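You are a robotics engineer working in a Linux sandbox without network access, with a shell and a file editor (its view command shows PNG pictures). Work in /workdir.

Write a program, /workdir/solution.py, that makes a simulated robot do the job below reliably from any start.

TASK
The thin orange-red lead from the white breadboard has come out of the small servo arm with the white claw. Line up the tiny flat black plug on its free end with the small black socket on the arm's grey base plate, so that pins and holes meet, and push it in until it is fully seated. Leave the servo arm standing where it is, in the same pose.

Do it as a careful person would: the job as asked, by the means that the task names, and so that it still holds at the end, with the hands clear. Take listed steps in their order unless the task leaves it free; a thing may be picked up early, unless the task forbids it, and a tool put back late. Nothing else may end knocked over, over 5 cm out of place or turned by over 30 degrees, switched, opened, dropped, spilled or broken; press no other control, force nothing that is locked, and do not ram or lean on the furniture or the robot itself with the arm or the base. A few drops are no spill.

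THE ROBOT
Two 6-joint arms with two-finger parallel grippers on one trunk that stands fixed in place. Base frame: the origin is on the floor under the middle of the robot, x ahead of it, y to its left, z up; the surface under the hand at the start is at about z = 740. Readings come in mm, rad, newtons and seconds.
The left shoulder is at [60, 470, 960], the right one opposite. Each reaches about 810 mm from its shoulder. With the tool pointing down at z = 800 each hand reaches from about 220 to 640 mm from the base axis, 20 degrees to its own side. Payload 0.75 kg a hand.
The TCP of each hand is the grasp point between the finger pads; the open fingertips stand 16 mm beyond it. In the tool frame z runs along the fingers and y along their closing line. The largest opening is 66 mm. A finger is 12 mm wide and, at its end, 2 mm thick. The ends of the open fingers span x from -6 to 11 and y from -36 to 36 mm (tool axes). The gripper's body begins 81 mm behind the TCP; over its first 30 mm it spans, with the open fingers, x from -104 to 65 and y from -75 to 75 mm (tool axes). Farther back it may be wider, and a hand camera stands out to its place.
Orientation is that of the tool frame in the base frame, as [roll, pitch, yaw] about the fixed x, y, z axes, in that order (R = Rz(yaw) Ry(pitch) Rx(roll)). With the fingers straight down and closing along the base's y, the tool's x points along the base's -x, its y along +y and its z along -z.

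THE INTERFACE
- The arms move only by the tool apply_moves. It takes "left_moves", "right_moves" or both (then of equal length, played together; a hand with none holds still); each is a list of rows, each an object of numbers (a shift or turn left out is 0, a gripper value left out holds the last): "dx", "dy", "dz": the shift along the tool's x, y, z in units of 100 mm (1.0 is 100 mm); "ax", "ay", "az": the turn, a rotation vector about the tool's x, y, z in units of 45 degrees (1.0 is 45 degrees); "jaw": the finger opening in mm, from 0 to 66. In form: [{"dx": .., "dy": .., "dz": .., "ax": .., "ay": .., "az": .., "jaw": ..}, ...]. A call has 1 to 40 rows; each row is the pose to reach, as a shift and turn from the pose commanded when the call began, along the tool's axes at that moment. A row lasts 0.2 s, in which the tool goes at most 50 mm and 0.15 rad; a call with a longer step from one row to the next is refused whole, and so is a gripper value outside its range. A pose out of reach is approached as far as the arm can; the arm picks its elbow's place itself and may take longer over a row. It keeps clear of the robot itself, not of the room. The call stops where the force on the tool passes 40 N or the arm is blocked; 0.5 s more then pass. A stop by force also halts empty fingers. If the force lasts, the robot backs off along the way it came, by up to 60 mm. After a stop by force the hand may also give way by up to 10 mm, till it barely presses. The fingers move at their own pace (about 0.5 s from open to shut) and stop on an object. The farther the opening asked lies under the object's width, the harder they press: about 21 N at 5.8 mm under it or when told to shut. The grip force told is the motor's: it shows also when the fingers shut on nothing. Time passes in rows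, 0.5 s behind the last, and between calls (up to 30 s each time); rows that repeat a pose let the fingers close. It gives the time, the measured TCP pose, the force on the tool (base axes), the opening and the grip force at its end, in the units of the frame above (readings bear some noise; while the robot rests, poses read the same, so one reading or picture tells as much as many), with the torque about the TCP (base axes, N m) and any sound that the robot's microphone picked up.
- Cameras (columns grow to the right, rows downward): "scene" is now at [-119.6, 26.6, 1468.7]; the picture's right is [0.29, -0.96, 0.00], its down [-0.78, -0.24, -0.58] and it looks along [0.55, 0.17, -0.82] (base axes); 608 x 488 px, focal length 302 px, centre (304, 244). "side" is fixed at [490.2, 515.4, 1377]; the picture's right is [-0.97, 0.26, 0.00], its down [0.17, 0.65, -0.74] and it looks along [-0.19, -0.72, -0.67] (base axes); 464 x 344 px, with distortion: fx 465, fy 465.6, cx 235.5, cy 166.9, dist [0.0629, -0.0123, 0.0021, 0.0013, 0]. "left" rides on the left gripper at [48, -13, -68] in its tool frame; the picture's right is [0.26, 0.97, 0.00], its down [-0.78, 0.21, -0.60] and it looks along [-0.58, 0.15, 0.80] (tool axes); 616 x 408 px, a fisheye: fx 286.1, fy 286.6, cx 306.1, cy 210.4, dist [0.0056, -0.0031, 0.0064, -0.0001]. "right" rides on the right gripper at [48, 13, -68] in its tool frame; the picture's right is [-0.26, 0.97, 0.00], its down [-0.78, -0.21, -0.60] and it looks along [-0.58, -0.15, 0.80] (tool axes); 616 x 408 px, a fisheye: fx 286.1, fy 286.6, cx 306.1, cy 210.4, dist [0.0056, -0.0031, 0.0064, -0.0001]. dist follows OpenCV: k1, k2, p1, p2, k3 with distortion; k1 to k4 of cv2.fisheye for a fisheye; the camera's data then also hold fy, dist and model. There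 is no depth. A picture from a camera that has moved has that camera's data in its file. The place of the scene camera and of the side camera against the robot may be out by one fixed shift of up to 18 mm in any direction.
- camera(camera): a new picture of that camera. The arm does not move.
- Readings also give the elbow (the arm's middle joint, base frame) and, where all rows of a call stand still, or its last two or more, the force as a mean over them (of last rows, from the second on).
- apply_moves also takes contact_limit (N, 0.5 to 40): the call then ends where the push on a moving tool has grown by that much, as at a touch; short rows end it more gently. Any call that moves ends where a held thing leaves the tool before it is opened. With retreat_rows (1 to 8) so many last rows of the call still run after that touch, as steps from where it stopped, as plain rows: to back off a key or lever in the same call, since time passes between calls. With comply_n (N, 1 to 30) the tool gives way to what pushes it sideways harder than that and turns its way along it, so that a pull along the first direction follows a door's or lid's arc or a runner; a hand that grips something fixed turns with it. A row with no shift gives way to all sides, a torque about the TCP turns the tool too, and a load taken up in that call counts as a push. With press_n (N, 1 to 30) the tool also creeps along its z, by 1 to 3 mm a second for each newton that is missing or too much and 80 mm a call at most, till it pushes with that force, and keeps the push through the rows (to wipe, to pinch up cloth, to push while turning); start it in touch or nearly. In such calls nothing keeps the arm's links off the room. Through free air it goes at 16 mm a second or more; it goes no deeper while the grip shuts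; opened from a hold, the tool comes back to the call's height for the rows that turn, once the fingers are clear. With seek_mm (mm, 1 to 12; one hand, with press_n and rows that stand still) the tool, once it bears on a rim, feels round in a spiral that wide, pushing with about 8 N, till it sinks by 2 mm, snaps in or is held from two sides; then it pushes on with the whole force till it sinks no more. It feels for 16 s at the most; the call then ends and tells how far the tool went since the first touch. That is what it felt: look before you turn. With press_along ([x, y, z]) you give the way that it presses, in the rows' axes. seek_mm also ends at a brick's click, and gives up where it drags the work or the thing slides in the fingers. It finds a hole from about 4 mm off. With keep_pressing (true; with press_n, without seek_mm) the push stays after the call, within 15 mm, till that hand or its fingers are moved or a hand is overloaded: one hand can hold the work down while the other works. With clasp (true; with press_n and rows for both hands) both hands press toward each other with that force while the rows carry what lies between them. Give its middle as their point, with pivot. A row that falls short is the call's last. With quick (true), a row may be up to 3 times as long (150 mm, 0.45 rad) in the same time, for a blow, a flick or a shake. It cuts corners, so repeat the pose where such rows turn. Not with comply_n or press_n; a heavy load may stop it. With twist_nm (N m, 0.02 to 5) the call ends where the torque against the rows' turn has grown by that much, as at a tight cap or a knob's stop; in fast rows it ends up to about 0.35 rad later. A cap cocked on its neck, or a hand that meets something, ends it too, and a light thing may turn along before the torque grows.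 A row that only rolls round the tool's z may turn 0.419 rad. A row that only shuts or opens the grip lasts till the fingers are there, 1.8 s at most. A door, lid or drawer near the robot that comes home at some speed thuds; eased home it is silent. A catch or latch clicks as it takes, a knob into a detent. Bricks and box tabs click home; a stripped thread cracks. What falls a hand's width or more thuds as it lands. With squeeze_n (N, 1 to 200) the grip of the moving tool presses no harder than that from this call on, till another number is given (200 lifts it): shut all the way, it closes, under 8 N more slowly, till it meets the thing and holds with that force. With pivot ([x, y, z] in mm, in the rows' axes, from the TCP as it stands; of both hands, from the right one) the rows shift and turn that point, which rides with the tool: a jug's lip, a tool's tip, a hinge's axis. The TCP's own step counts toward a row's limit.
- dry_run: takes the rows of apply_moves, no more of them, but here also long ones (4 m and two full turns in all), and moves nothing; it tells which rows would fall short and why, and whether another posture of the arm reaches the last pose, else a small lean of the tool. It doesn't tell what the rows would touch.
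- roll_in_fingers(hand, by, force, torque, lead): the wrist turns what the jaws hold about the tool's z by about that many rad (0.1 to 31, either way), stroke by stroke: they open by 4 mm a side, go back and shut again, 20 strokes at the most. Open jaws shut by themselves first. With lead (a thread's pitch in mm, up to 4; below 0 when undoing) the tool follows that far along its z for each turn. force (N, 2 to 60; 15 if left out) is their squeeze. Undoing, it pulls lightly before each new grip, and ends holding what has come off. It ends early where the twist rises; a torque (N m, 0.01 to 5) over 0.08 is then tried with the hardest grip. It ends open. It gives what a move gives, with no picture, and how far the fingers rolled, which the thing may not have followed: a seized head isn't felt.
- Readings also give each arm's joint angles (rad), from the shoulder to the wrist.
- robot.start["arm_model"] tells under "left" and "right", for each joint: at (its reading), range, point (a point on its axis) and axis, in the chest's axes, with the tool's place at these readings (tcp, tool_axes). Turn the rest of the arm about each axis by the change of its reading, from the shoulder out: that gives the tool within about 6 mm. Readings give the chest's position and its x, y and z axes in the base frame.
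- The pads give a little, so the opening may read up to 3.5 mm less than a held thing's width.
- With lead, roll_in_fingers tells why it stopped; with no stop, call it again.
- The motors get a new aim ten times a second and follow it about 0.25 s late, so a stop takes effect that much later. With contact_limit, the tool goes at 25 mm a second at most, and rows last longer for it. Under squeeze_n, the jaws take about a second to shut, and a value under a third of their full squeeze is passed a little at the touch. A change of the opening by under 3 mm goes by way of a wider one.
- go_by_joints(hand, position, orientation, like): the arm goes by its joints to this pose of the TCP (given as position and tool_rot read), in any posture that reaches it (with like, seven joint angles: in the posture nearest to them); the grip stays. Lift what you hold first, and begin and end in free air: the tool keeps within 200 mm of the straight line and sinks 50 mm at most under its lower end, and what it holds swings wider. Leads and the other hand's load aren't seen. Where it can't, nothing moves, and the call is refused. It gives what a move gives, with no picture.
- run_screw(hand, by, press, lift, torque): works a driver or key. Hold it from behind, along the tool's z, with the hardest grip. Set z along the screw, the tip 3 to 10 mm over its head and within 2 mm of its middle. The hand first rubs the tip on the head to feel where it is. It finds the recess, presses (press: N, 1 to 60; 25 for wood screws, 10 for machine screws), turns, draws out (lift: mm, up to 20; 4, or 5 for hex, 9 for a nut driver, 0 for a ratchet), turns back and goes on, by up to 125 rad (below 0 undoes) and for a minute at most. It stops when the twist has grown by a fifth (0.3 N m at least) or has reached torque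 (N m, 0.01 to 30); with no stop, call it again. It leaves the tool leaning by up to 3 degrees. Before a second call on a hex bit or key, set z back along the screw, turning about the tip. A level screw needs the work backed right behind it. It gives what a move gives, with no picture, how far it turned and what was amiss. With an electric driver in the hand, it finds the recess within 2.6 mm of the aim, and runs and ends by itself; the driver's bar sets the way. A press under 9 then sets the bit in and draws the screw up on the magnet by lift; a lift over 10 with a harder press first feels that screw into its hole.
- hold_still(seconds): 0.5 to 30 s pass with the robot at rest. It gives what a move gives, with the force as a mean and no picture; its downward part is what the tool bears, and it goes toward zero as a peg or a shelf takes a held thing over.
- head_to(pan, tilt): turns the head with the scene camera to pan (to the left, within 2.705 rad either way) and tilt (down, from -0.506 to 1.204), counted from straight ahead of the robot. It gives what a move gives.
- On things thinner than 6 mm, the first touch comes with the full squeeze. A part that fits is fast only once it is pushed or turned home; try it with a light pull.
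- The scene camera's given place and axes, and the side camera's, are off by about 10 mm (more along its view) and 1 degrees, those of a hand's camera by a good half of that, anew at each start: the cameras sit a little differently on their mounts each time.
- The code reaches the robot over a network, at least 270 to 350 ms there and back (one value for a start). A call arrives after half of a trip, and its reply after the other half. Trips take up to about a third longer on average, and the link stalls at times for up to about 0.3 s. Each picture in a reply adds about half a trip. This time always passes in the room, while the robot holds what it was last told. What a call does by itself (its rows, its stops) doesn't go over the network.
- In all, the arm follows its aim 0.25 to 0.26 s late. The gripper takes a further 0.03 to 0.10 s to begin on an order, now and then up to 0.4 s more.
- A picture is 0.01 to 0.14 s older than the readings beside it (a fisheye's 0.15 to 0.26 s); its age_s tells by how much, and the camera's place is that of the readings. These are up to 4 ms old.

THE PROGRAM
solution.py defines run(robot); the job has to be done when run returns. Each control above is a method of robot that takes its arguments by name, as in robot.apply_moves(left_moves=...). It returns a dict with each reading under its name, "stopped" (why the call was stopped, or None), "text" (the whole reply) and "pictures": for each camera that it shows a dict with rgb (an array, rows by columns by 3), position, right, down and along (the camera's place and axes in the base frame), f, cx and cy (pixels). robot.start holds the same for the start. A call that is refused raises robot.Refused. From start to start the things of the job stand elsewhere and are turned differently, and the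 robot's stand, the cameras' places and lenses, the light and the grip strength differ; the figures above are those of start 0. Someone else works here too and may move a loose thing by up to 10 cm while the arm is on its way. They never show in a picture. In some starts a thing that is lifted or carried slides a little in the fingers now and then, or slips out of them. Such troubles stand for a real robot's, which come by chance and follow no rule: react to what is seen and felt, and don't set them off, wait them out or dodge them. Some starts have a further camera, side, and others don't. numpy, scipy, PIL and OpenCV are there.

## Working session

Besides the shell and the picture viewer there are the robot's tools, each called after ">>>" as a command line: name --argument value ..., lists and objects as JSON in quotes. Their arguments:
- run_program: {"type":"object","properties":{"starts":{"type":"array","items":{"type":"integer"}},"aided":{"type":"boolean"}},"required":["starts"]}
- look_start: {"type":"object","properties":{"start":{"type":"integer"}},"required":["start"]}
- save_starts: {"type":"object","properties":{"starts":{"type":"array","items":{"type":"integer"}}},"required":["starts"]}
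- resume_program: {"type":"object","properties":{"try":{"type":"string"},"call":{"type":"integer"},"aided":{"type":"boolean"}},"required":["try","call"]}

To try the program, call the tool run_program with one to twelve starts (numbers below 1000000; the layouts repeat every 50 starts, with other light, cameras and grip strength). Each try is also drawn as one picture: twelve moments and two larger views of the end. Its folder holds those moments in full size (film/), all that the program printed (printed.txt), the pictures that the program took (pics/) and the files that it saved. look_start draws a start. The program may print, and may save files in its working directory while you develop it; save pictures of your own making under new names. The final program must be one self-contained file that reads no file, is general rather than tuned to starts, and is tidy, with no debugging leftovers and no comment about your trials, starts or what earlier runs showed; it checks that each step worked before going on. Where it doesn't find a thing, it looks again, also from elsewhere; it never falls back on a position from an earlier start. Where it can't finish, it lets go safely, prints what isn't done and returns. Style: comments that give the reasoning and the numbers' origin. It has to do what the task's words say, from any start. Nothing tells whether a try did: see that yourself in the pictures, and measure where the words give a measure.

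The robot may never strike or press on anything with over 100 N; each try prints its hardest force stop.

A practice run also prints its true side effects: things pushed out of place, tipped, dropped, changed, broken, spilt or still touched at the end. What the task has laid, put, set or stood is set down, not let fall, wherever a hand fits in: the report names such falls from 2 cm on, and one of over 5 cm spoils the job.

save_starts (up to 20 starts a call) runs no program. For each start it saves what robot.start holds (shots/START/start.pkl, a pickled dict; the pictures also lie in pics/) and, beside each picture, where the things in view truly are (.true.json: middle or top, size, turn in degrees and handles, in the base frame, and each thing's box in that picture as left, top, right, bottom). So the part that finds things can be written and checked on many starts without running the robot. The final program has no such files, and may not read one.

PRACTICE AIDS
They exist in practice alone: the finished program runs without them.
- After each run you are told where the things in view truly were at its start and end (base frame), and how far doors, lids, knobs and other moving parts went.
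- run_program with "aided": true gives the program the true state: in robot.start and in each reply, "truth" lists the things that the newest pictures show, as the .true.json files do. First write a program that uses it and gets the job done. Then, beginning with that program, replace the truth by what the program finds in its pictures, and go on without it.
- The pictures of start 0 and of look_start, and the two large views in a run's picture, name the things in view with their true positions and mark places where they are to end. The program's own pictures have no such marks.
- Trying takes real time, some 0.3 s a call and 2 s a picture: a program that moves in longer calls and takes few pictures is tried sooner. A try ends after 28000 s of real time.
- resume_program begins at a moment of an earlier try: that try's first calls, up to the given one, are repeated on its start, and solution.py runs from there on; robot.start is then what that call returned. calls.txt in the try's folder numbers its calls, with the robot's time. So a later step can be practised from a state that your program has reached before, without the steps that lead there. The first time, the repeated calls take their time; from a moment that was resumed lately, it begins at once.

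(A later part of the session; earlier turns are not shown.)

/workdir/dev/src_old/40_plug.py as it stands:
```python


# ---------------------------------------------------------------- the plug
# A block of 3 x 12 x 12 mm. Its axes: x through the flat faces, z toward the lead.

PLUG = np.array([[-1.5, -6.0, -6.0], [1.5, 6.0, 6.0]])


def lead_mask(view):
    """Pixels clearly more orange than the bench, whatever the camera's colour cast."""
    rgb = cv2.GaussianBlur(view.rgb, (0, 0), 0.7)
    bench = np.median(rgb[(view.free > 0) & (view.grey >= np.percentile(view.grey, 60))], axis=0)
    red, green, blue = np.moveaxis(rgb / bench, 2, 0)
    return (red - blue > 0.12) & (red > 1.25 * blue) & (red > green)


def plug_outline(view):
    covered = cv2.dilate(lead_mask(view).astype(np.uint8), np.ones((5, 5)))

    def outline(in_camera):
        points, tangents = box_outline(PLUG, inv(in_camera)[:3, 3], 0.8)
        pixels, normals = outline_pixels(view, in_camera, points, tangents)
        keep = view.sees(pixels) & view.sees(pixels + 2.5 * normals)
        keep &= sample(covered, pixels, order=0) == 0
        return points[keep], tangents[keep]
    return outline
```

```bash
cd /workdir/dev; cat mk.sh; wc -l src/*.py; cat src/10_geom.py src/20_view.py
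```

```text
#!/bin/sh
# mk.sh: dev build;  mk.sh final: without the debugging lines
cd /workdir/dev
if [ "$1" = final ]; then cat src/*.py | grep -v 'DBG' > ../solution.py; else cat src/*.py dbg.py $1 > ../solution.py; fi
python -m py_compile ../solution.py && wc -l ../solution.py
  127 src/10_geom.py
  235 src/20_view.py
   73 src/30_rig.py
  146 src/40_plug.py
  195 src/50_arm.py
  114 src/60_bench.py
  247 src/70_survey.py
  182 src/80_grips.py
  267 src/90_job.py
 1586 total
import collections
import contextlib
import copy
import functools
import itertools
import re

import cv2
import numpy as np
from scipy.ndimage import gaussian_filter1d, map_coordinates
from scipy.optimize import least_squares
from scipy.spatial.transform import Rotation

TABLE = 740.0
HANDS = ("left", "right")
X, Y, Z = range(3)


class Failed(Exception):
    """A step did not work; the message says what was seen or felt."""


@contextlib.contextmanager
def reported():
    """Prints why a step failed, and goes on."""
    try:
        yield
    except Failed as failure:
        print(failure)


# ---------------------------------------------------------------- poses
# Poses are 4 x 4 matrices in mm, or stacks of them. A "twist" is a shift and a rotation
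# vector. A box is its low and its high corner.

inv = np.linalg.inv


def pose(at=(0, 0, 0), axes=np.eye(3)):
    at = np.asarray(at, float)
    out = np.zeros(np.broadcast_shapes(at.shape[:-1], axes.shape[:-2]) + (4, 4))
    out[..., :3, :3], out[..., :3, 3], out[..., 3, 3] = axes, at, 1
    return out


def about(axis, angle):
    a, b = (axis + 1) % 3, (axis + 2) % 3
    out = np.zeros(np.shape(angle) + (3, 3))
    out[..., axis, axis] = 1
    out[..., a, a] = out[..., b, b] = np.cos(angle)
    out[..., b, a], out[..., a, b] = np.sin(angle), -np.sin(angle)
    return out


def from_twist(twist):
    twist = np.asarray(twist, float)
    return pose(twist[..., :3], Rotation.from_rotvec(twist[..., 3:6]).as_matrix())


def to_twist(frame):
    return np.concatenate([frame[..., :3, 3], Rotation.from_matrix(frame[..., :3, :3]).as_rotvec()], axis=-1)


def apply(frame, points):
    points = np.asarray(points, float)
    origin = frame[..., :3, 3] if points.ndim == 1 else frame[..., None, :3, 3]
    return points @ np.swapaxes(frame[..., :3, :3], -1, -2) + origin


def shifted(frame, by):
    return pose(by) @ frame


def length(v):
    return np.linalg.norm(v, axis=-1)


def unit(v):
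    return v / (length(v)[..., None] + 1e-12)


def bearing(vectors):
    return np.arctan2(vectors[..., 1], vectors[..., 0])


def wrapped(angle):
    return (angle + np.pi) % (2 * np.pi) - np.pi


def combinations(*values):
    """Every combination of the values, as one flat array for each of them."""
    return [a.ravel() for a in np.meshgrid(*values, indexing="ij")]


def pointing_down(heading, lean=0.0):
    """Tool axes: fingers down, tipped by lean toward heading, where the hand's camera looks."""
    return about(Z, heading) @ about(Y, np.pi - lean)


def boxes(*rows):
    return np.array(rows, float).reshape(-1, 2, 3)


def box_skin(box, spacing):
    """Points on the faces of a box."""
    grid = np.stack(combinations(*[np.linspace(a, b, int((b - a) / spacing) + 2) for a, b in box.T]), axis=1)
    return grid[((grid == box[0]) | (grid == box[1])).any(axis=1)]


def box_distance(points, solids, most=60.0):
    """Distance from each point to the nearest box, below zero inside one, and capped at most."""
    out = np.full(points.shape[:-1], most)
    near = ((points > solids.min(axis=(0, 1)) - most) & (points < solids.max(axis=(0, 1)) + most)).all(axis=-1)
    close, best = np.ascontiguousarray(points[near].T, np.float32), out[near]
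    for low, high in solids.astype(np.float32)[..., None]:
        gap = np.maximum(low - close, close - high)
        best = np.minimum(best, np.sqrt((np.maximum(gap, 0) ** 2).sum(axis=0)) + np.minimum(gap.max(axis=0), 0))
    out[near] = best
    return out


def hits(origin, rays, solids, grow=0.0):
    """Distance along each ray to the first box; inf for a miss."""
    rays, origin = np.where(np.abs(rays) < 1e-9, 1e-9, rays)[:, None], origin[..., None, :]
    a, b = (solids[:, 0] - grow - origin) / rays, (solids[:, 1] + grow - origin) / rays
    enter, leave = np.minimum(a, b).max(axis=2), np.maximum(a, b).min(axis=2)
    return np.where((enter < leave) & (leave > 0), enter, np.inf).min(axis=1)


# ---------------------------------------------------------------- pictures

class View:
    """One picture with its lens; frame is the camera's pose in the base frame."""

    def __init__(self, picture):
        self.rgb = np.asarray(picture["rgb"], np.float32)
        self.grey = self.rgb.mean(axis=2)
        self.focal = np.array([picture["f"], picture.get("fy", picture["f"])])
        self.centre = np.array([picture["cx"], picture["cy"]])
        self.fisheye = picture.get("model") == "fisheye"
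        self.dist = np.asarray(picture.get("dist", np.zeros(4)), float)
        axes = np.stack([picture[k] for k in ("right", "down", "along")], axis=1)
        self.frame = pose(picture["position"], Rotation.from_matrix(axes).as_matrix())
        rows, cols = np.indices(self.grey.shape)
        self.free = np.ones(self.grey.shape, np.uint8)
        if self.fisheye:
            # The image circle ends 314 px from the centre.
            self.free[np.hypot(cols - self.centre[0], rows - self.centre[1]) > 305] = 0
        # The bench is the bright thing that fills most of each picture.
        lit = self.grey >= np.percentile(self.grey[self.free > 0], 60)
        self.bench = np.median(self.rgb[lit], axis=0)

    def orange(self):
        """0 to 1: how surely a pixel shows something thin and orange, whatever the colour cast."""
        red, green, blue = np.moveaxis(cv2.GaussianBlur(self.rgb, (0, 0), 0.7) / self.bench, 2, 0)
        warmth = (red - 0.4 * green - 0.6 * blue) / (red + 0.15)
        ridge = cv2.morphologyEx(np.maximum(warmth, 0), cv2.MORPH_TOPHAT, np.ones((15, 15)))
        return np.clip((ridge - 0.06) / 0.2, 0, 1) * self.free

    def black(self):
        """0 to 1: how surely a pixel shows something small and black; shadows are paler."""
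        around = cv2.morphologyEx(cv2.blur(self.grey, (3, 3)), cv2.MORPH_CLOSE, np.ones((51, 51)))
        dark = np.clip((0.65 - self.grey / (around + 1)) / 0.25, 0, 1)
        return dark * (1 - self.orange) * self.free

    def _stretch(self, angle):
        return np.polyval(np.r_[self.dist[3::-1], 1.0], angle * angle)

    def pixels(self, points):
        """Pixels of points given in the camera's axes."""
        xy = points[..., :2]
        if self.fisheye:
            r = np.linalg.norm(xy, axis=-1) + 1e-9
            angle = np.arctan2(r, points[..., 2])
            scale = angle * self._stretch(np.minimum(angle, 1.3)) / r
        else:
            scale = 1 / np.maximum(points[..., 2], 1.0)
        return xy * scale[..., None] * self.focal + self.centre

    def rays(self, pixels):
        """Unit rays, in the camera's axes."""
        xy = (np.asarray(pixels, float) - self.centre) / self.focal
        if not self.fisheye:
            return unit(np.concatenate([xy, np.ones_like(xy[..., :1])], axis=-1))
        bent = angle = np.linalg.norm(xy, axis=-1, keepdims=True) + 1e-9
        for _ in range(4):
            angle = bent / self._stretch(np.minimum(angle, 1.3))
        return np.concatenate([xy / bent * np.sin(angle), np.cos(angle)], axis=-1)

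    def project(self, points):
        return self.pixels(apply(inv(self.frame), points))

    def on_level(self, pixels, z):
        rays = self.rays(pixels) @ self.frame[:3, :3].T
        reach = (z - self.frame[2, 3]) / np.minimum(rays[..., 2:], -1e-3)
        return self.frame[:3, 3] + reach * rays

    def silhouette(self, frame, solids):
        mask = np.zeros(self.grey.shape, np.uint8)
        for box in solids:
            corners = self.project(apply(frame, list(itertools.product(*box.T))))
            cv2.fillConvexPoly(mask, cv2.convexHull(np.round(8 * corners).astype(np.int32)), 1, shift=3)
        return mask > 0

    def sees(self, pixels):
        return sample(self.free, pixels, order=0, mode="constant") > 0

    def edges(self, pixels, normals, reach):
        """Offset along each normal to the best dark-to-bright step, and its slope."""
        steps = np.arange(-reach - 2, reach + 2.01, 0.5)
        line = pixels[:, None] + steps[None, :, None] * normals[:, None]
        side = (normals[:, ::-1] * [1, -1])[:, None]
        profile = sum(sample(self.grey, line + k * side) for k in (-0.7, 0, 0.7)) / 3
        slope = 2 * gaussian_filter1d(profile, 1.6, axis=1, order=1, mode="nearest")
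        near = np.exp(-0.5 * (steps / (1.2 * reach)) ** 2)
        best = np.argmax((slope * near)[:, 4:-4], axis=1) + 4
        left, top, right = (slope[np.arange(len(pixels)), best + k] for k in (-1, 0, 1))
        vertex = 0.5 * (left - right) / np.minimum(left - 2 * top + right, -1e-6)
        return steps[best] + 0.5 * np.clip(vertex, -1.5, 1.5), top


def sample(image, pixels, order=1, mode="nearest"):
    return map_coordinates(image, [pixels[..., 1], pixels[..., 0]], order=order, mode=mode)


def grown(mask, by):
    return cv2.dilate(mask.astype(np.uint8), cv2.getStructuringElement(cv2.MORPH_ELLIPSE, (2 * by + 1,) * 2)) > 0


def box_outline(box, eye, spacing):
    """Points on the outline of a box seen from eye, and directions that run round it."""
    points, tangents = [], []
    facing = np.array([eye < box[0], eye > box[1]])
    for a in range(3):
        b, c = (a + 1) % 3, (a + 2) % 3
        count = max(int((box[1, a] - box[0, a]) / spacing), 1)
        for i, j in itertools.product((0, 1), repeat=2):
            if facing[i, b] == facing[j, c]:
                continue
            edge = np.empty((count, 3))
            edge[:, a] = np.linspace(box[0, a], box[1, a], count + 2)[1:-1]
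            edge[:, b], edge[:, c] = box[i, b], box[j, c]
            along = np.eye(3)[a]
            along *= np.sign(np.cross(edge[0] - eye, along) @ (edge[0] - box.mean(axis=0)))
            points.append(edge)
            tangents.append(np.tile(along, (count, 1)))
    return np.vstack(points), np.vstack(tangents)


def outline_pixels(view, in_camera, points, tangents):
    """Pixels of outline points and their outward normals."""
    pixels = view.pixels(apply(in_camera, points))
    along = unit(view.pixels(apply(in_camera, points + 0.1 * tangents)) - pixels)
    return pixels, along[:, ::-1] * [-1, 1]


def best_slide(view, in_camera, outline, reach=9):
    """The shift across the line of sight that lays most of a small outline on edges.

    Searching all shifts at once keeps the edge of a shadow from catching one side of it.
    """
    points, tangents = outline(in_camera)
    if not len(points):
        return np.zeros(3)
    pixels, normals = outline_pixels(view, in_camera, points, tangents)
    slides = np.stack(combinations(*[np.arange(-reach, reach + 1.0)] * 2), axis=1)
    outer, inner = (sample(view.grey, pixels + slides[:, None] + side * normals) + 5 for side in (1.5, -1.5))
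    slide = slides[np.argmax(np.clip(np.log(outer / inner), 0, 0.4).mean(axis=1))]
    middle = in_camera[:3, 3]
    return view.rays(view.pixels(middle) + slide) * length(middle) - middle


def fit_outlines(sights, spread, reaches, start=None):
    """Finds the parameters that lay dark outlines on the edges in the pictures.

    A sight is (view, place, outline): place(parameters) gives the thing's pose in the
    camera and outline(that pose) its outline. spread is each parameter's prior deviation
    from zero, and reaches are the search widths in px, round by round. Returns the
    parameters, their covariance and the share of the outline that lies on an edge.
    """
    spread = np.asarray(spread, float)
    x = np.zeros(len(spread)) if start is None else np.array(start, float)
    for reach in reaches:
        normal, pull, on_edge = np.diag(spread ** -2.0), -x / spread ** 2, [np.zeros(1)]
        noise = max(0.4, reach / 5)
        for view, place, outline in sights:
            points, tangents = outline(place(x))
            if not len(points):
                continue
            pixels, normals = outline_pixels(view, place(x), points, tangents)
            offset, slope = view.edges(pixels, normals, reach)
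            moved = np.stack([apply(place(x + step), points) for step in 1e-4 * np.eye(len(x))])
            jacobian = ((view.pixels(moved) - pixels) * normals).sum(axis=2).T / 1e-4
            # Grain gives slopes of up to 4 grey levels a pixel; outliers fade out.
            weight = np.clip((slope - 4) / 10, 0, 1) / (1 + (offset / (2 * noise)) ** 2) ** 2
            normal += jacobian.T @ (jacobian * weight[:, None]) / noise ** 2
            pull += jacobian.T @ (weight * offset) / noise ** 2
            on_edge.append((slope > 6) & (np.abs(offset) < 1.0))
        x = x + np.linalg.solve(normal, pull)
    return x, np.linalg.inv(normal), np.concatenate(on_edge).mean()


# ---------------------------------------------------------------- the fingers
# Triangulated from hand pictures at several openings, in tool axes, for the finger on
# the +y side with the jaws shut. Its inner face leans back by 6 degrees.

FINGER_EDGES = [([5.9, -0.1, 16.0], [0.3, -0.1, 16.0], 8),
                ([-2.76, 0.24, 12.73], [-25.64, 6.61, -50.0], 16),
                ([15.45, 17.73, -20.0], [8.58, 3.14, 14.0], 12)]
FINGER_BLADE = np.array([[8.2, 0, 16], [-1.6, 0, 16], [8.2, 2.3, 16], [-1.6, 2.3, 16],
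                         [-32.3, 8.5, -68], [-32.3, 30, -68], [19.7, 5.8, -42], [19.7, 27, -42]])
FINGER_ROOT = np.array([[x, y, z] for y in (6.0, 34.0) for x, z in
                        ((19, -40), (26, -44), (30, -50), (31, -58), (24, -75), (-32, -75))])
FINGERTIP = np.array([3.3, 0.0, 16.0])


def nominal_mount(hand):
    """The hand camera in the tool frame, as the robot's description gives it."""
    side = 1 if hand == "right" else -1
    along, right = np.array([-0.577, -0.153 * side, 0.802]), np.array([-0.256 * side, 0.967, 0])
    axes = np.stack([right, np.cross(along, right), along], axis=1)
    return pose([47.6, 12.6 * side, -67.7], Rotation.from_matrix(axes).as_matrix())


def finger_outline(opening):
    points, tangents = [], []
    for side, (a, b, count) in itertools.product((-1, 1), FINGER_EDGES):
        points.append((np.linspace(a, b, count) + [0, opening / 2, 0]) * [1, side, 1])
        tangents.append(np.tile(unit(np.subtract(b, a)) * [side, 1, side], (count, 1)))
    return np.vstack(points), np.vstack(tangents)


def finger_mask(view, mount, opening):
    mask = np.zeros(view.grey.shape, np.uint8)
    for side, part in itertools.product((-1, 1), (FINGER_BLADE, FINGER_ROOT)):
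        corners = apply(inv(mount), (part + [0, opening / 2, 0]) * [1, side, 1])
        for trio in itertools.combinations(corners, 3):
            rim = np.vstack([np.linspace(trio[k - 1], trio[k], 8) for k in range(3)])
            cv2.fillPoly(mask, [np.round(8 * view.pixels(rim)).astype(np.int32)], 1, shift=3)
    return mask


def fit_mount(hand, shots):
    """The camera's true place in the tool frame from (view, opening) pairs, and the fit's share."""
    nominal = nominal_mount(hand)
    shifts = np.array(list(itertools.product(range(-10, 11, 2), range(-10, 11, 2),
                                             range(-24, 25, 4))), float)
    score = np.zeros(len(shifts))
    sights = []
    for view, opening in shots:
        outline = finger_outline(opening)
        _, normals = outline_pixels(view, inv(nominal), *outline)
        pixels = view.pixels(apply(inv(nominal), outline[0]) - shifts[:, None])
        bright = (view.grey > 0.45 * np.percentile(view.grey, 85)).astype(np.float32)
        bright = cv2.GaussianBlur(bright, (0, 0), 3)
        score += (sample(bright, pixels + 5 * normals) - sample(bright, pixels - 5 * normals)).mean(axis=1)
        sights.append((view, lambda x: inv(nominal @ from_twist(x)), lambda _, o=outline: o))
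    x, _, share = fit_outlines(sights, [4, 4, 8, 0.007, 0.007, 0.007], (12, 8, 5, 3, 2, 2),
                               np.r_[shifts[np.argmax(score)], 0, 0, 0])
    return nominal @ from_twist(x), share
```

```bash
cd /workdir/dev; cat src/30_rig.py
```

```text
# ---------------------------------------------------------------- the servo arm
# Its dark parts as boxes (low corner, high corner), triangulated from hand pictures and
# scaled to its 120 x 110 mm plate. Origin: on the bench under the turntable's axis;
# x points to the claw.

RIG = boxes(
    [-57.9, 12.2, 9.2, -46.3, 29.7, 15.7],     # socket
    [-37.8, -52.7, 9.2, 37.5, -32.5, 16.6],    # display
    [-29.7, -9.8, 9.2, 10.1, 9.6, 45.3],       # base servo
    [-37.0, -9.0, 35.5, 17.2, 9.0, 38.0],      # its flange
    [-15.9, -22.3, 53.0, 15.6, 16.6, 54.6],    # turntable
    [-9.7, -20.2, 56.2, 9.7, 15.6, 95.2],      # shoulder servo
    [-12.8, -22.3, 53.2, 12.5, -20.7, 103.2],  # its bracket
    [-10.7, 23.2, 75.0, 36.1, 24.8, 96.1],     # boom: two cheeks, front and servo
    [-10.8, -24.8, 75.0, 34.6, -23.2, 96.0],
    [34.0, -38.7, 74.0, 35.8, 24.7, 97.1],
    [35.8, -29.8, 75.7, 71.9, 9.7, 95.1],
    [-36.5, -7.7, 9.2, 17.3, 7.7, 35.1],       # from here on rough hulls of posts, knob, wrist
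    [-8.6, -20.2, 95.6, 8.6, 8.6, 102.3],
    [-6.7, -36.5, 79.3, 6.7, -25.0, 92.7],
    [35.5, -36.5, 77.4, 64.3, 17.3, 93.7],
    [72.0, -21.1, 63.0, 120.0, 21.1, 91.8])
RIG_SHARP = 11
# What the hands keep off: the tower with the boom's cables and the white claw, and the plate.
TOWER = np.vstack([RIG[2:], boxes([10, -39, 74, 72, 25, 103], [120, -34, 78, 172, 34, 98])])
FOOT = np.vstack([RIG[:2], boxes([-60, -55, 0, 60, 55, 9])])


def rig_outline(view):
    def outline(in_camera):
        eye = inv(in_camera)[:3, 3]
        parts = [box_outline(box, eye, 3.0 if k else 1.0) for k, box in enumerate(RIG[:RIG_SHARP])]
        points, tangents = (np.vstack(part) for part in zip(*parts))
        pixels, normals = outline_pixels(view, in_camera, points, tangents)
        keep = view.sees(pixels - 2 * normals)
        for out in (1.0, 3.5):
            # An edge counts only where something bright lies behind it.
            beside = pixels + out * normals
            keep &= view.sees(beside)
            keep &= np.isinf(hits(eye, view.rays(beside) @ in_camera[:3, :3], RIG))
        return points[keep], tangents[keep]
    return outline


def match_shape(view, solids, guess, reach, turns):
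    """Slides and turns a dark thing on the bench till its silhouette fits; gives (score, pose).

    The score is the dark share of the silhouette less that of a rim round it.
    """
    dark = np.clip((0.55 - view.grey / view.bench.mean()) / 0.2, 0, 1).astype(np.float32)
    dark[view.free == 0] = 0.4
    middle = solids.mean(axis=(0, 1))
    centre = apply(guess, middle)
    scale = view.focal[0] / length(centre - view.frame[:3, 3])
    span = int(reach * scale) + 1
    dark = np.pad(dark, span, constant_values=0.4)
    best = (-1.0, guess)
    for angle in turns:
        turned = guess @ pose(middle, about(Z, angle)) @ pose(-middle)
        inside = view.silhouette(turned, solids)
        rim = grown(inside, int(10 * scale) + 1) & ~inside
        if not rim.any():
            continue
        x, y, w, h = cv2.boundingRect((rim | inside).astype(np.uint8))
        inside, rim = inside[y:y + h, x:x + w], rim[y:y + h, x:x + w]
        template = (inside / inside.sum() - rim / rim.sum()).astype(np.float32)
        scores = cv2.matchTemplate(dark[y:y + h + 2 * span, x:x + w + 2 * span], template, cv2.TM_CCORR)
        _, score, _, at = cv2.minMaxLoc(scores)
        if score > best[0]:
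            best = (score, shifted(turned, view.on_level(view.project(centre) + at - span, centre[2]) - centre))
    return best
```

```bash
cd /workdir/dev; cat src/40_plug.py
```

```text
# ---------------------------------------------------------------- the plug and its lead
# A block of 3 x 12 x 12 mm. Its axes: z toward the lead, x through the flat faces and
# away from the side to which the lead arches.

PLUG = np.array([[-1.5, -6.0, -6.0], [1.5, 6.0, 6.0]])
LEAD_HEIGHT = 45.0  # the lead arches about 30 mm high from a standing plug
LEAD_STEP = 4.0


def sphere(count):
    """Evenly spread unit vectors."""
    z, round_ = np.linspace(-1, 1, count), 2.39996 * np.arange(count)
    return np.c_[np.sqrt(1 - z * z) * np.cos(round_), np.sqrt(1 - z * z) * np.sin(round_), z]


def plug_outline(view):
    covered = grown(view.orange > 0.5, 2)

    def outline(in_camera):
        points, tangents = box_outline(PLUG, inv(in_camera)[:3, 3], 0.8)
        pixels, normals = outline_pixels(view, in_camera, points, tangents)
        keep = view.sees(pixels) & view.sees(pixels + 2.5 * normals) & ~sample(covered, pixels, order=0)
        return points[keep], tangents[keep]
    return outline


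def plug_spots(view):
    """Middles of lone black spots of the plug's size, and how surely a lead runs up to each."""
    black = (view.black > 0.5).astype(np.uint8)
    joined = cv2.morphologyEx(black, cv2.MORPH_OPEN, np.ones((2, 2)))
    joined = cv2.morphologyEx(joined, cv2.MORPH_CLOSE, np.ones((7, 7)))  # the lead may cross it
    _, labels, stats, middles = cv2.connectedComponentsWithStats(joined * view.free)
    scale = length(view.on_level(middles, TABLE) - view.frame[:3, 3]) / view.focal[0]
    area, span = stats[:, 4] * scale ** 2, stats[:, 2:4].max(axis=1) * scale
    spots = np.flatnonzero((area > 20) & (area < 500) & (span > 7) & (span < 36) & (scale < 4))
    wire, weights = view.orange * ~grown(black, 1), []
    for k in spots:
        (x, y), r = middles[k].astype(int), int(25 / scale[k])
        patch = np.s_[max(y - r, 0):y + r + 1, max(x - r, 0):x + r + 1]
        lead = wire[patch].sum() * scale[k] ** 2
        clutter = black[patch][~grown(labels[patch] == k, 2)].sum() * scale[k] ** 2
        weights.append((0.3 + 0.7 * min(lead / 20, 1)) / (1 + clutter / 100))
    return middles[spots], np.array(weights)


def plug_places(views):
    """Points that look like the plug in two views or more, the likeliest first."""
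    spots = [(k, view.frame[:3, 3], view.frame[:3, :3] @ ray)
             for k, view in enumerate(views) for ray in view.rays(plug_spots(view)[0])]
    found = []
    for (i, a, u), (j, b, v) in itertools.combinations(spots, 2):
        if i == j or u @ v > 0.985:
            continue
        s, t = np.linalg.lstsq(np.c_[u, -v], b - a, rcond=None)[0]
        point = (a + s * u + b + t * v) / 2
        if min(s, t) > 60 and length(a + s * u - point) < 3 and point[2] > TABLE - 8:
            votes = np.zeros(len(views))
            for k, eye, ray in spots:
                votes[k] = max(votes[k], 1 - length(np.cross(point - eye, ray)) / 10)
            found.append((votes.sum(), point))
    places = []
    for _, point in sorted(found, key=lambda entry: -entry[0]):
        if all(length(point - place) > 15 for place in places):
            places.append(point)
    return places


def fit_plug(views, near):
    """The plug's pose from close views, and the share of its outline that fits.

    The last view counts as exact; the others' frames are shifted to agree with it.
    """
    ups = sphere(300)
    ups = pointing_down(np.arctan2(ups[:, 1], ups[:, 0]), np.arccos(-ups[:, 2]))
    guesses = pose(near, (ups[:, None] @ about(Z, np.radians(np.arange(0, 180, 12)))).reshape(-1, 3, 3))
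    body = apply(guesses, np.stack(combinations([0], [-5.3, 0, 5.3], [-5.3, 0, 5.3]), axis=1))
    stub = apply(guesses, [[0, 0, 8], [0, 0, 10], [0, 0, 12]])
    score = 0
    for view in views:
        solid, wire = (cv2.GaussianBlur(part, (0, 0), 1.5) for part in (np.maximum(view.black, 0.6 * view.orange), view.orange))
        on_body, on_stub = view.project(body), view.project(stub)
        score = score + np.max([sample(solid, on_body + slide).mean(axis=1) + 0.3 * sample(wire, on_stub + slide).mean(axis=1)
                                for slide in itertools.product(range(-4, 5, 2), repeat=2)], axis=0)
    outlines = [plug_outline(view) for view in views]
    spread = [3, 3, 3, 0.3, 0.3, 0.3] + [0.8] * 3 * (len(views) - 1) + [0.05] * 3

    def placed(guess, k):
        return lambda x: inv(shifted(views[k].frame, x[6 + 3 * k:9 + 3 * k])) @ guess @ from_twist(x)

    fits = []
    for _ in range(5):
        guess = guesses[np.argmax(score)]
        sights = [(view, placed(guess, k), outlines[k]) for k, view in enumerate(views)]
        x = np.zeros(len(spread))
        for reaches in ((5, 4, 3, 2), (3, 2, 2)):
            x[6:] -= np.concatenate([view.frame[:3, :3] @ best_slide(view, place(x), outline) for view, place, outline in sights])
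            x, _, share = fit_outlines(sights, spread, reaches, x)
        fits.append((share + score.max() / len(views), share, guess @ from_twist(x), x[6:].reshape(-1, 3)))
        score[(guesses[:, :3, 2] @ guess[:3, 2] > 0.93) & (np.abs(guesses[:, :3, 0] @ guess[:3, 0]) > 0.93)] = 0
    _, share, plug, shifts = max(fits, key=lambda fit: fit[0])
    for view, shift in zip(views, shifts):
        view.frame = shifted(view.frame, shift)
    # The flat faces are square, so only the lead tells which side is the top.
    sides = plug @ pose(axes=about(X, np.arange(4) * np.pi / 2))
    return max(sides, key=lambda side: trace_lead(views, side, 6)[1] + 0.5 * side[2, 2]), share


def trace_lead(views, plug, steps=45):
    """Points along the lead from the plug on, as far as two views or more show it, and their score."""
    wires = [np.minimum(1.3 * cv2.GaussianBlur(view.orange, (0, 0), 1.5), 1) for view in views]
    fan = sphere(1200)
    paths, scores = apply(plug, [[[0, 0, 6 - LEAD_STEP], [0, 0, 6]]]), np.zeros(1)
    for _ in range(steps):
        straight = unit(paths[:, -1] - paths[:, -2]) @ fan.T
        old, way = np.nonzero(straight > 0.75)
        points = paths[old, -1] + LEAD_STEP * fan[way]
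        pixels = [view.project(points) for view in views]
        seen = np.sum([view.sees(at) for view, at in zip(views, pixels)], axis=0)
        support = np.sum([sample(wire, at, mode="constant") for wire, at in zip(wires, pixels)], axis=0) / np.maximum(seen, 2)
        total = scores[old] + support - 2 * (1 - straight[old, way])
        # A beam of the best paths bridges places where the views leave two ways open.
        best = np.argsort(-total)[:40]
        best = best[(support[best] > 0.55) & (points[best, 2] > TABLE - 3)]
        if not len(best):
            break
        paths, scores = np.concatenate([paths[old[best]], points[best, None]], axis=1), total[best]
    return paths[0, 1:], scores[0]


def arch_of(plug, lead):
    """How far the first 25 mm of the lead lie, on average, along the plug's x; about 6 mm either way."""
    return apply(inv(plug), lead[2:7])[:, 0].mean()


def lead_through(views, point):
    """The lead that passes through a point, from one end of what the views show to the other."""
    def onward(start, way, steps):
        axes = pointing_down(bearing(way), np.arccos(-unit(way)[2]))
        return trace_lead(views, pose(start, axes) @ pose([0, 0, -6]), steps)

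    half, _ = max((onward(point, way, 6) for way in sphere(14)), key=lambda trace: trace[1])
    if len(half) < 3:
        return half
    return np.vstack([onward(point, point - half[2], 45)[0][:0:-1], onward(point, half[2] - point, 45)[0]])
```

```bash
cd /workdir/dev; cat src/50_arm.py src/60_bench.py
```

```text
# ---------------------------------------------------------------- the robot's arms

# The hand behind the fingers, as the other hand's camera shows it: the block on its back,
# the rail, the camera and the wrist.
HAND = boxes([-104, -27, -135, -20, 27, -85], [-20, -75, -111, 20, 75, -73],
             [20, -24, -90, 62, 24, -59], [-35, -38, -230, 45, 38, -111])
WHOLE_HAND = np.vstack([HAND, boxes([-32, -38, -81, 32, 38, -30], [-18, -22, -30, 18, 22, 16])])
HAND_SKIN = np.vstack([box_skin(box, spacing) for box, spacing in zip(HAND, (18, 13, 15, 20))])
FINGER_SKIN = np.vstack([np.linspace(a, b, 10) for a in FINGER_BLADE[:4] for b in FINGER_BLADE[4:]] + [FINGER_ROOT])
SKIN = np.vstack([FINGER_SKIN, FINGER_SKIN * [1, -1, 1], HAND_SKIN])
SKIN_PER_OPENING = np.outer(np.repeat([0.5, -0.5, 0], [len(FINGER_SKIN)] * 2 + [len(HAND_SKIN)]), [0, 1, 0])

STIFFNESS = np.array([135.0, 135, 135, 25, 55, 10])  # N m / rad


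def apart(a, b):
    """How far the hand's extremities move, on average, from one tool pose to the other."""
    marks = [FINGERTIP, [-80, 0, -100], [0, 75, -100], [0, -75, -100]]
    return length(apply(a, marks) - apply(b, marks)).mean(axis=-1)


class Link:
    """The robot, with its newest readings and whether the plug was last heard to go in."""

    def __init__(self, robot):
        self.robot, self.state, self.snapped = robot, robot.start, False

    def call(self, name, **arguments):
        try:
            self.state = getattr(self.robot, name)(**arguments)
        except self.robot.Refused as reason:
            raise Failed(f"{name} was refused: {reason}") from reason
        for sound in re.findall(r"\b(snap|pop)\b", self.state["text"]):
            self.snapped = sound == "snap"
        return self.state

    def picture(self, camera):
        return View(self.robot.camera(camera=camera)["pictures"][camera])


class Arm:
    """One arm. Joint vectors are the motors' readings; tool poses are where the hand truly is.

    The two differ by error: an offset for each joint and a small shift of the tool.
    """

    def __init__(self, link, hand):
        self.link, self.hand = link, hand
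        self.side = 1 if hand == "right" else -1
        model = link.robot.start["arm_model"][hand]
        points = np.array(model["point"])
        self.shoulder = points[1] + link.robot.start["chest position"]
        self.lengths = length(np.diff([points[1], points[3], points[5], model["tcp"]], axis=0))
        self.crank = np.arccos((points[3, 2] - points[1, 2]) / self.lengths[0]) - model["at"][1]
        self.limits = np.delete(model["range"], 2, axis=0)  # the third joint listed is fixed
        self.rest = pose([380, self.shoulder[1], TABLE + 260], pointing_down(0))
        self.mount = nominal_mount(hand)
        self.error = np.zeros(9)
        self.bias = np.zeros(6)
        self.command = self.command_for(self.joints)

    def forward(self, q):
        q = np.moveaxis(q, -1, 0)
        yawed = about(Z, self.side * q[0])
        upper, fore = yawed @ about(Y, q[1] + self.crank), yawed @ about(Y, q[1] + q[2])
        tool = fore @ about(Z, self.side * q[3]) @ about(Y, q[4]) @ about(Z, self.side * q[5])
        return pose(self.shoulder + sum(a * link[..., 2] for a, link in zip(self.lengths, (upper, fore, tool))), tool)

    def inverse(self, tool):
        upper, fore, hand = self.lengths
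        x, y, z = np.moveaxis(apply(tool, [0, 0, -hand]) - self.shoulder, -1, 0)
        bend = np.arccos(np.clip((x * x + y * y + z * z - upper ** 2 - fore ** 2) / (2 * upper * fore), -1, 1))
        yaw = np.arctan2(y, x)
        pitch = np.arctan2(np.hypot(x, y), z) - np.arctan2(fore * np.sin(bend), upper + fore * np.cos(bend))
        rest = about(Y, -pitch - bend) @ about(Z, -yaw) @ tool[..., :3, :3]
        return np.stack([self.side * yaw, pitch - self.crank, bend + self.crank,
                         self.side * np.arctan2(rest[..., 1, 2], rest[..., 0, 2]),
                         np.arccos(np.clip(rest[..., 2, 2], -1, 1)),
                         self.side * np.arctan2(rest[..., 2, 1], -rest[..., 2, 0])], axis=-1)

    def true_pose(self, q, error=None):
        error = self.error if error is None else error
        return self.forward(q + error[:6]) @ pose(error[6:])

    def joints_for(self, tool):
        return self.inverse(tool @ pose(-self.error[6:])) - self.error[:6]

    def strain(self, q):
        """0 for an easy posture, more toward a straight elbow or wrist, inf if out of reach."""
        bend, pitch = q[..., 2] - self.crank, q[..., 4]
        within = ((q > self.limits[:, 0] + 0.06) & (q < self.limits[:, 1] - 0.06)).all(axis=-1)
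        cost = (np.maximum(0.95 - bend, 0) / 0.3) ** 2 + (np.maximum(0.6 - pitch, 0) / 0.3) ** 2
        return np.where(within & (bend > 0.5) & (pitch > 0.3) & (np.abs(q[..., 3]) < 2.0), cost, np.inf)

    def sweep(self, a, b):
        """Tool poses from a to b: the fingertips go straight while each joint turns about evenly."""
        start, end = self.joints_for(np.array([a, b]))
        count = int(max(apart(a, b) / 10, np.abs(end - start).max() / 0.1)) + 2
        tools = self.true_pose(np.linspace(start, end, count))
        return shifted(tools, np.linspace(apply(a, FINGERTIP), apply(b, FINGERTIP), count) - apply(tools, FINGERTIP))

    def can_follow(self, tools):
        q = self.joints_for(tools)
        return np.abs(np.diff(q, axis=0)).max() < 0.25 and ((q[1:] > self.limits[:, 0]) & (q[1:] < self.limits[:, 1])).all()

    def command_for(self, q, way=0.0):
        """The command that brings the joints to q when they move by way.

        Readings against commands show a sag and, round it, a band in which a joint sticks
        (rad). At the shoulder both grow with the reach.
        """
        reach = length(apply(self.forward(q), [0, 0, -self.lengths[2]])[:2] - self.shoulder[:2]) / 550
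        sag = np.array([0, 0.029 * reach, 0.006, 0, 0, 0])
        band = np.array([0.002, 0.003 + 0.019 * reach, 0.006, 0.003, 0.004, 0.003])
        return np.clip(q - sag + self.bias + band * np.clip(way / 0.002, -1, 1), *self.limits.T)

    def reading(self, name):
        return self.link.state[f"{self.hand}_{name}"]

    @property
    def joints(self):
        axes = Rotation.from_euler("xyz", self.reading("tool_rot")).as_matrix()
        return self.inverse(pose(self.reading("position"), axes))

    @property
    def tool(self):
        return self.true_pose(self.joints)

    @property
    def opening(self):
        return self.reading("gripper_width")

    @property
    def holding(self):
        """Whether shut fingers have something between them; on the lead they read 1.4 mm."""
        return self.opening > 0.7

    def jump(self, q):
        """An absolute move through free air; it also makes sure what the robot was last told."""
        target = self.forward(self.command_for(q))
        self.link.call("go_by_joints", hand=self.hand, position=target[:3, 3].tolist(),
                       orientation=Rotation.from_matrix(target[:3, :3]).as_euler("xyz").tolist(),
                       like=np.insert(q, 2, 0).tolist())
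        self.command = self.command_for(q)

    def play(self, commands, jaw=None):
        """Runs straight in the joints from command to command, in rows well within the limits."""
        fine = [self.command]
        for q in commands:
            way = self.forward(np.linspace(fine[-1], q, 11))
            steps = 10 * to_twist(inv(way[:-1]) @ way[1:])
            count = int(max(length(steps[:, :3]).max() / 35, length(steps[:, 3:]).max() / 0.11)) + 1
            fine += list(np.linspace(fine[-1], q, count + 1)[1:])
        for first in range(1, len(fine), 40):
            part = np.array(fine[first:first + 40])
            steps = to_twist(inv(self.forward(self.command)) @ self.forward(part)) / np.repeat([100, np.pi / 4], 3)
            grip = {} if jaw is None else {"jaw": float(jaw)}
            rows = [dict(zip(("dx", "dy", "dz", "ax", "ay", "az"), step), **grip) for step in steps.tolist()]
            reply = self.link.call("apply_moves", **{f"{self.hand}_moves": rows})
            if reply["stopped"] or "short by" in reply["text"]:
                # Rows count from the commanded pose, and the robot has just changed that.
                self.command = self.joints
                self.jump(self.joints)
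                raise Failed(f"the {self.hand} hand did not get there: {reply['stopped'] or 'out of reach'}")
            self.command = part[-1]

    def follow(self, tools, jaw=None):
        """Moves through tool poses, aiming past each by the sag and the friction."""
        path = self.joints_for(tools)
        commands = [self.command_for(q, q - before) for before, q in zip([self.joints, *path], path)]
        self.play([*commands, commands[-1]], jaw)

    def creep(self, tool, jaw=None, push=(0, 0, 0)):
        """One short, exact step, with the fingertips pushing by push (N).

        What a free step misses by is learnt as bias for the next ones.
        """
        goal = self.joints_for(tool)
        tips = apply(self.forward(goal + 1e-5 * np.eye(7, 6)), FINGERTIP)
        aim = goal + (tips[:6] - tips[6]) / 1e-2 @ push / STIFFNESS
        self.play([self.command_for(aim, aim - self.joints)], jaw)
        if not np.any(push):
            self.bias = np.clip(self.bias + 0.3 * (goal - self.joints), -0.015, 0.015)

    def grip(self, jaw, rows=3):
        self.play([self.command] * rows, jaw)

    def look(self):
        view = self.link.picture(self.hand)
        view.joints = self.joints
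        view.frame = self.tool @ self.mount
        view.free[grown(finger_mask(view, self.mount, self.opening), 1)] = 0
        return view


# ---------------------------------------------------------------- the bench

# The breadboard lies on a black disc, and its knob board reaches 170 mm from the disc's
# middle; the hands keep out of that circle on every side.
DISC = boxes([-64, -25, 4, 64, 25, 50], [-25, -64, 4, 25, 64, 50], [-49, -49, 4, 49, 49, 50])
CONTROLLER = boxes([-80, -80, 0, 80, 80, 95], [-170, -75, 0, 170, 75, 45],
                   [-75, -170, 0, 75, 170, 45], [-130, -130, 0, 130, 130, 45])
DECK = boxes([-300, -700, 0, 190, 700, 840])
MARGIN = 15.0  # a moving hand trails its path by up to a centimetre


class Bench:
    """Where things stand, and how the hands get about between them."""

    def __init__(self, link):
        self.link = link
        self.arms = [Arm(link, hand) for hand in HANDS]
        self.rig = self.controller = None
        self.random = np.random.default_rng(0)

    def other(self, arm):
        return self.arms[arm is self.arms[0]]

    def clearance(self, tools, opening, beside=None):
        """The least gap between a hand and everything else, the other hand at beside included.

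        Fingertips may come down to the bench and the socket, so those count 20 mm farther.
        """
        skin = SKIN + np.multiply.outer(opening, SKIN_PER_OPENING)
        spare = 20.0 * (SKIN[:, 2] > -20)
        in_rig = apply(inv(self.rig) @ tools, skin)
        gaps = [box_distance(in_rig, TOWER), in_rig[..., 2] + spare, box_distance(in_rig, FOOT) + spare,
                box_distance(apply(inv(self.controller) @ tools, skin), CONTROLLER),
                box_distance(apply(tools, skin), DECK)]
        if beside is not None:
            gaps.append(box_distance(apply(inv(beside) @ tools, skin), WHOLE_HAND, 75.0) - 15)
        return np.min(gaps, axis=(0, -1))

    def route(self, arm, goal, opening, allowed):
        """Tool poses, 10 mm apart, that lead clear of everything to goal, by up to two detours.

        allowed tells for places of the fingertips whether the way may pass there.
        """
        beside, ends = self.other(arm).tool, np.array([arm.tool, goal])
        gaps = self.clearance(ends, opening, beside)

        def leg(a, b):
            tools = arm.sweep(a, b)
            # Close to either end the hand needs no more room than it has there.
            needed = np.minimum(MARGIN, (gaps - 2 + 0.2 * apart(tools[:, None], ends)).min(axis=1))
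            if (arm.can_follow(tools) and allowed(apply(tools[1:-1], FINGERTIP)).all()
                    and (self.clearance(tools, opening, beside) >= needed).all()):
                return list(tools[1:])
            return []

        if direct := leg(*ends):
            return np.array(direct)
        scatter = self.random.normal(size=(6000, 6)) * self.random.uniform(0.1, 1, (6000, 1))
        vias = self.random.choice(arm.sweep(*ends), 6000)
        vias = vias @ pose(FINGERTIP) @ from_twist(scatter * [0, 0, 0, 0.4, 0.5, 0.7]) @ pose(-FINGERTIP)
        vias = shifted(vias, scatter[:, :3] * [110, 110, 60])
        vias = vias[np.isfinite(arm.strain(arm.joints_for(vias))) & allowed(apply(vias, FINGERTIP))][:1500]
        vias = vias[self.clearance(vias, opening, beside) > MARGIN]
        firsts, lasts = [], []
        for via in vias[np.argsort(apart(vias[:, None], ends).sum(axis=1))]:
            first, last = leg(ends[0], via), leg(via, goal)
            if first and last:
                return np.array(first + last)
            firsts += [first] * bool(first)
            lasts += [[via] + last] * bool(last)
        if firsts and lasts:
            spans = apart(np.array([first[-1] for first in firsts])[:, None], np.array([last[0] for last in lasts]))
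            for i, j in zip(*np.unravel_index(np.argsort(spans, axis=None)[:3000], spans.shape)):
                if between := leg(firsts[i][-1], lasts[j][0]):
                    return np.array(firsts[i] + between + lasts[j][1:])
        raise Failed(f"the {arm.hand} hand has no clear way")

    def travel(self, arm, goal, jaw=66.0):
        """Takes the empty hand to goal, above the lead; the fingers open only once it is there."""
        lowest = min(TABLE + LEAD_HEIGHT, apply(arm.tool, FINGERTIP)[2], apply(goal, FINGERTIP)[2]) - 3
        path = self.route(arm, goal, arm.opening, lambda tips: tips[:, 2] > lowest)
        wider = jaw > arm.opening + 1
        arm.follow(path[::-3][::-1], None if wider else jaw)
        if wider:
            arm.grip(jaw)

    def park(self, arm):
        if length((arm.tool - arm.rest)[:3, 3]) > 50:
            self.travel(arm, arm.rest)

    def view_of(self, arm, target, distances, earlier=(), margin=25.0, small=False):
        """Goes to look at the target, from a direction unlike those of the earlier views."""
        heading, lean, distance = combinations(np.radians(np.arange(0, 360, 15)), (0, 0.2, 0.4, 0.6, 0.75), distances)
        axes = pointing_down(heading, lean)
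        gaze = axes @ unit(np.array([-0.25, -0.1 * arm.side, 1.0]))  # free of the fingers
        tools = pose(target - distance[:, None] * gaze, axes) @ pose(-arm.mount[:3, 3])
        joints, beside = arm.joints_for(tools), self.other(arm).tool
        cost = 0.15 * arm.strain(joints) + (distance - distances[0]) / 200 + 0.08 * length(joints - arm.joints) - 0.1 * lean
        cost -= np.min([np.full(len(gaze), 0.8)] + [length(gaze - unit(target - view.frame[:3, 3])) for view in earlier], axis=0)
        cost[apply(tools, FINGERTIP)[:, 2] < TABLE + LEAD_HEIGHT + 5] = np.inf
        for frame, solids in [(beside, WHOLE_HAND)] + [(self.rig, TOWER)] * small:
            # A dark thing is lost both behind another one and in front of it.
            origin, rays = apply(inv(frame), target), gaze @ frame[:3, :3]
            cost[np.isfinite(hits(origin, -rays, solids, 6.0))] = np.inf
            cost[np.isfinite(hits(origin, rays, solids, 10.0))] += 1.0
        if small:
            cost += np.isfinite(hits(origin, rays, RIG[:2], 10.0)) - 0.5 * np.minimum(lean, 0.6)
        for best in np.argsort(cost)[:np.isfinite(cost).sum()]:
            if self.clearance(tools[best], 66, beside) > margin:
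                self.travel(arm, tools[best])
                return arm.look()
        raise Failed(f"the {arm.hand} hand cannot get a view of {np.round(target)}")
```

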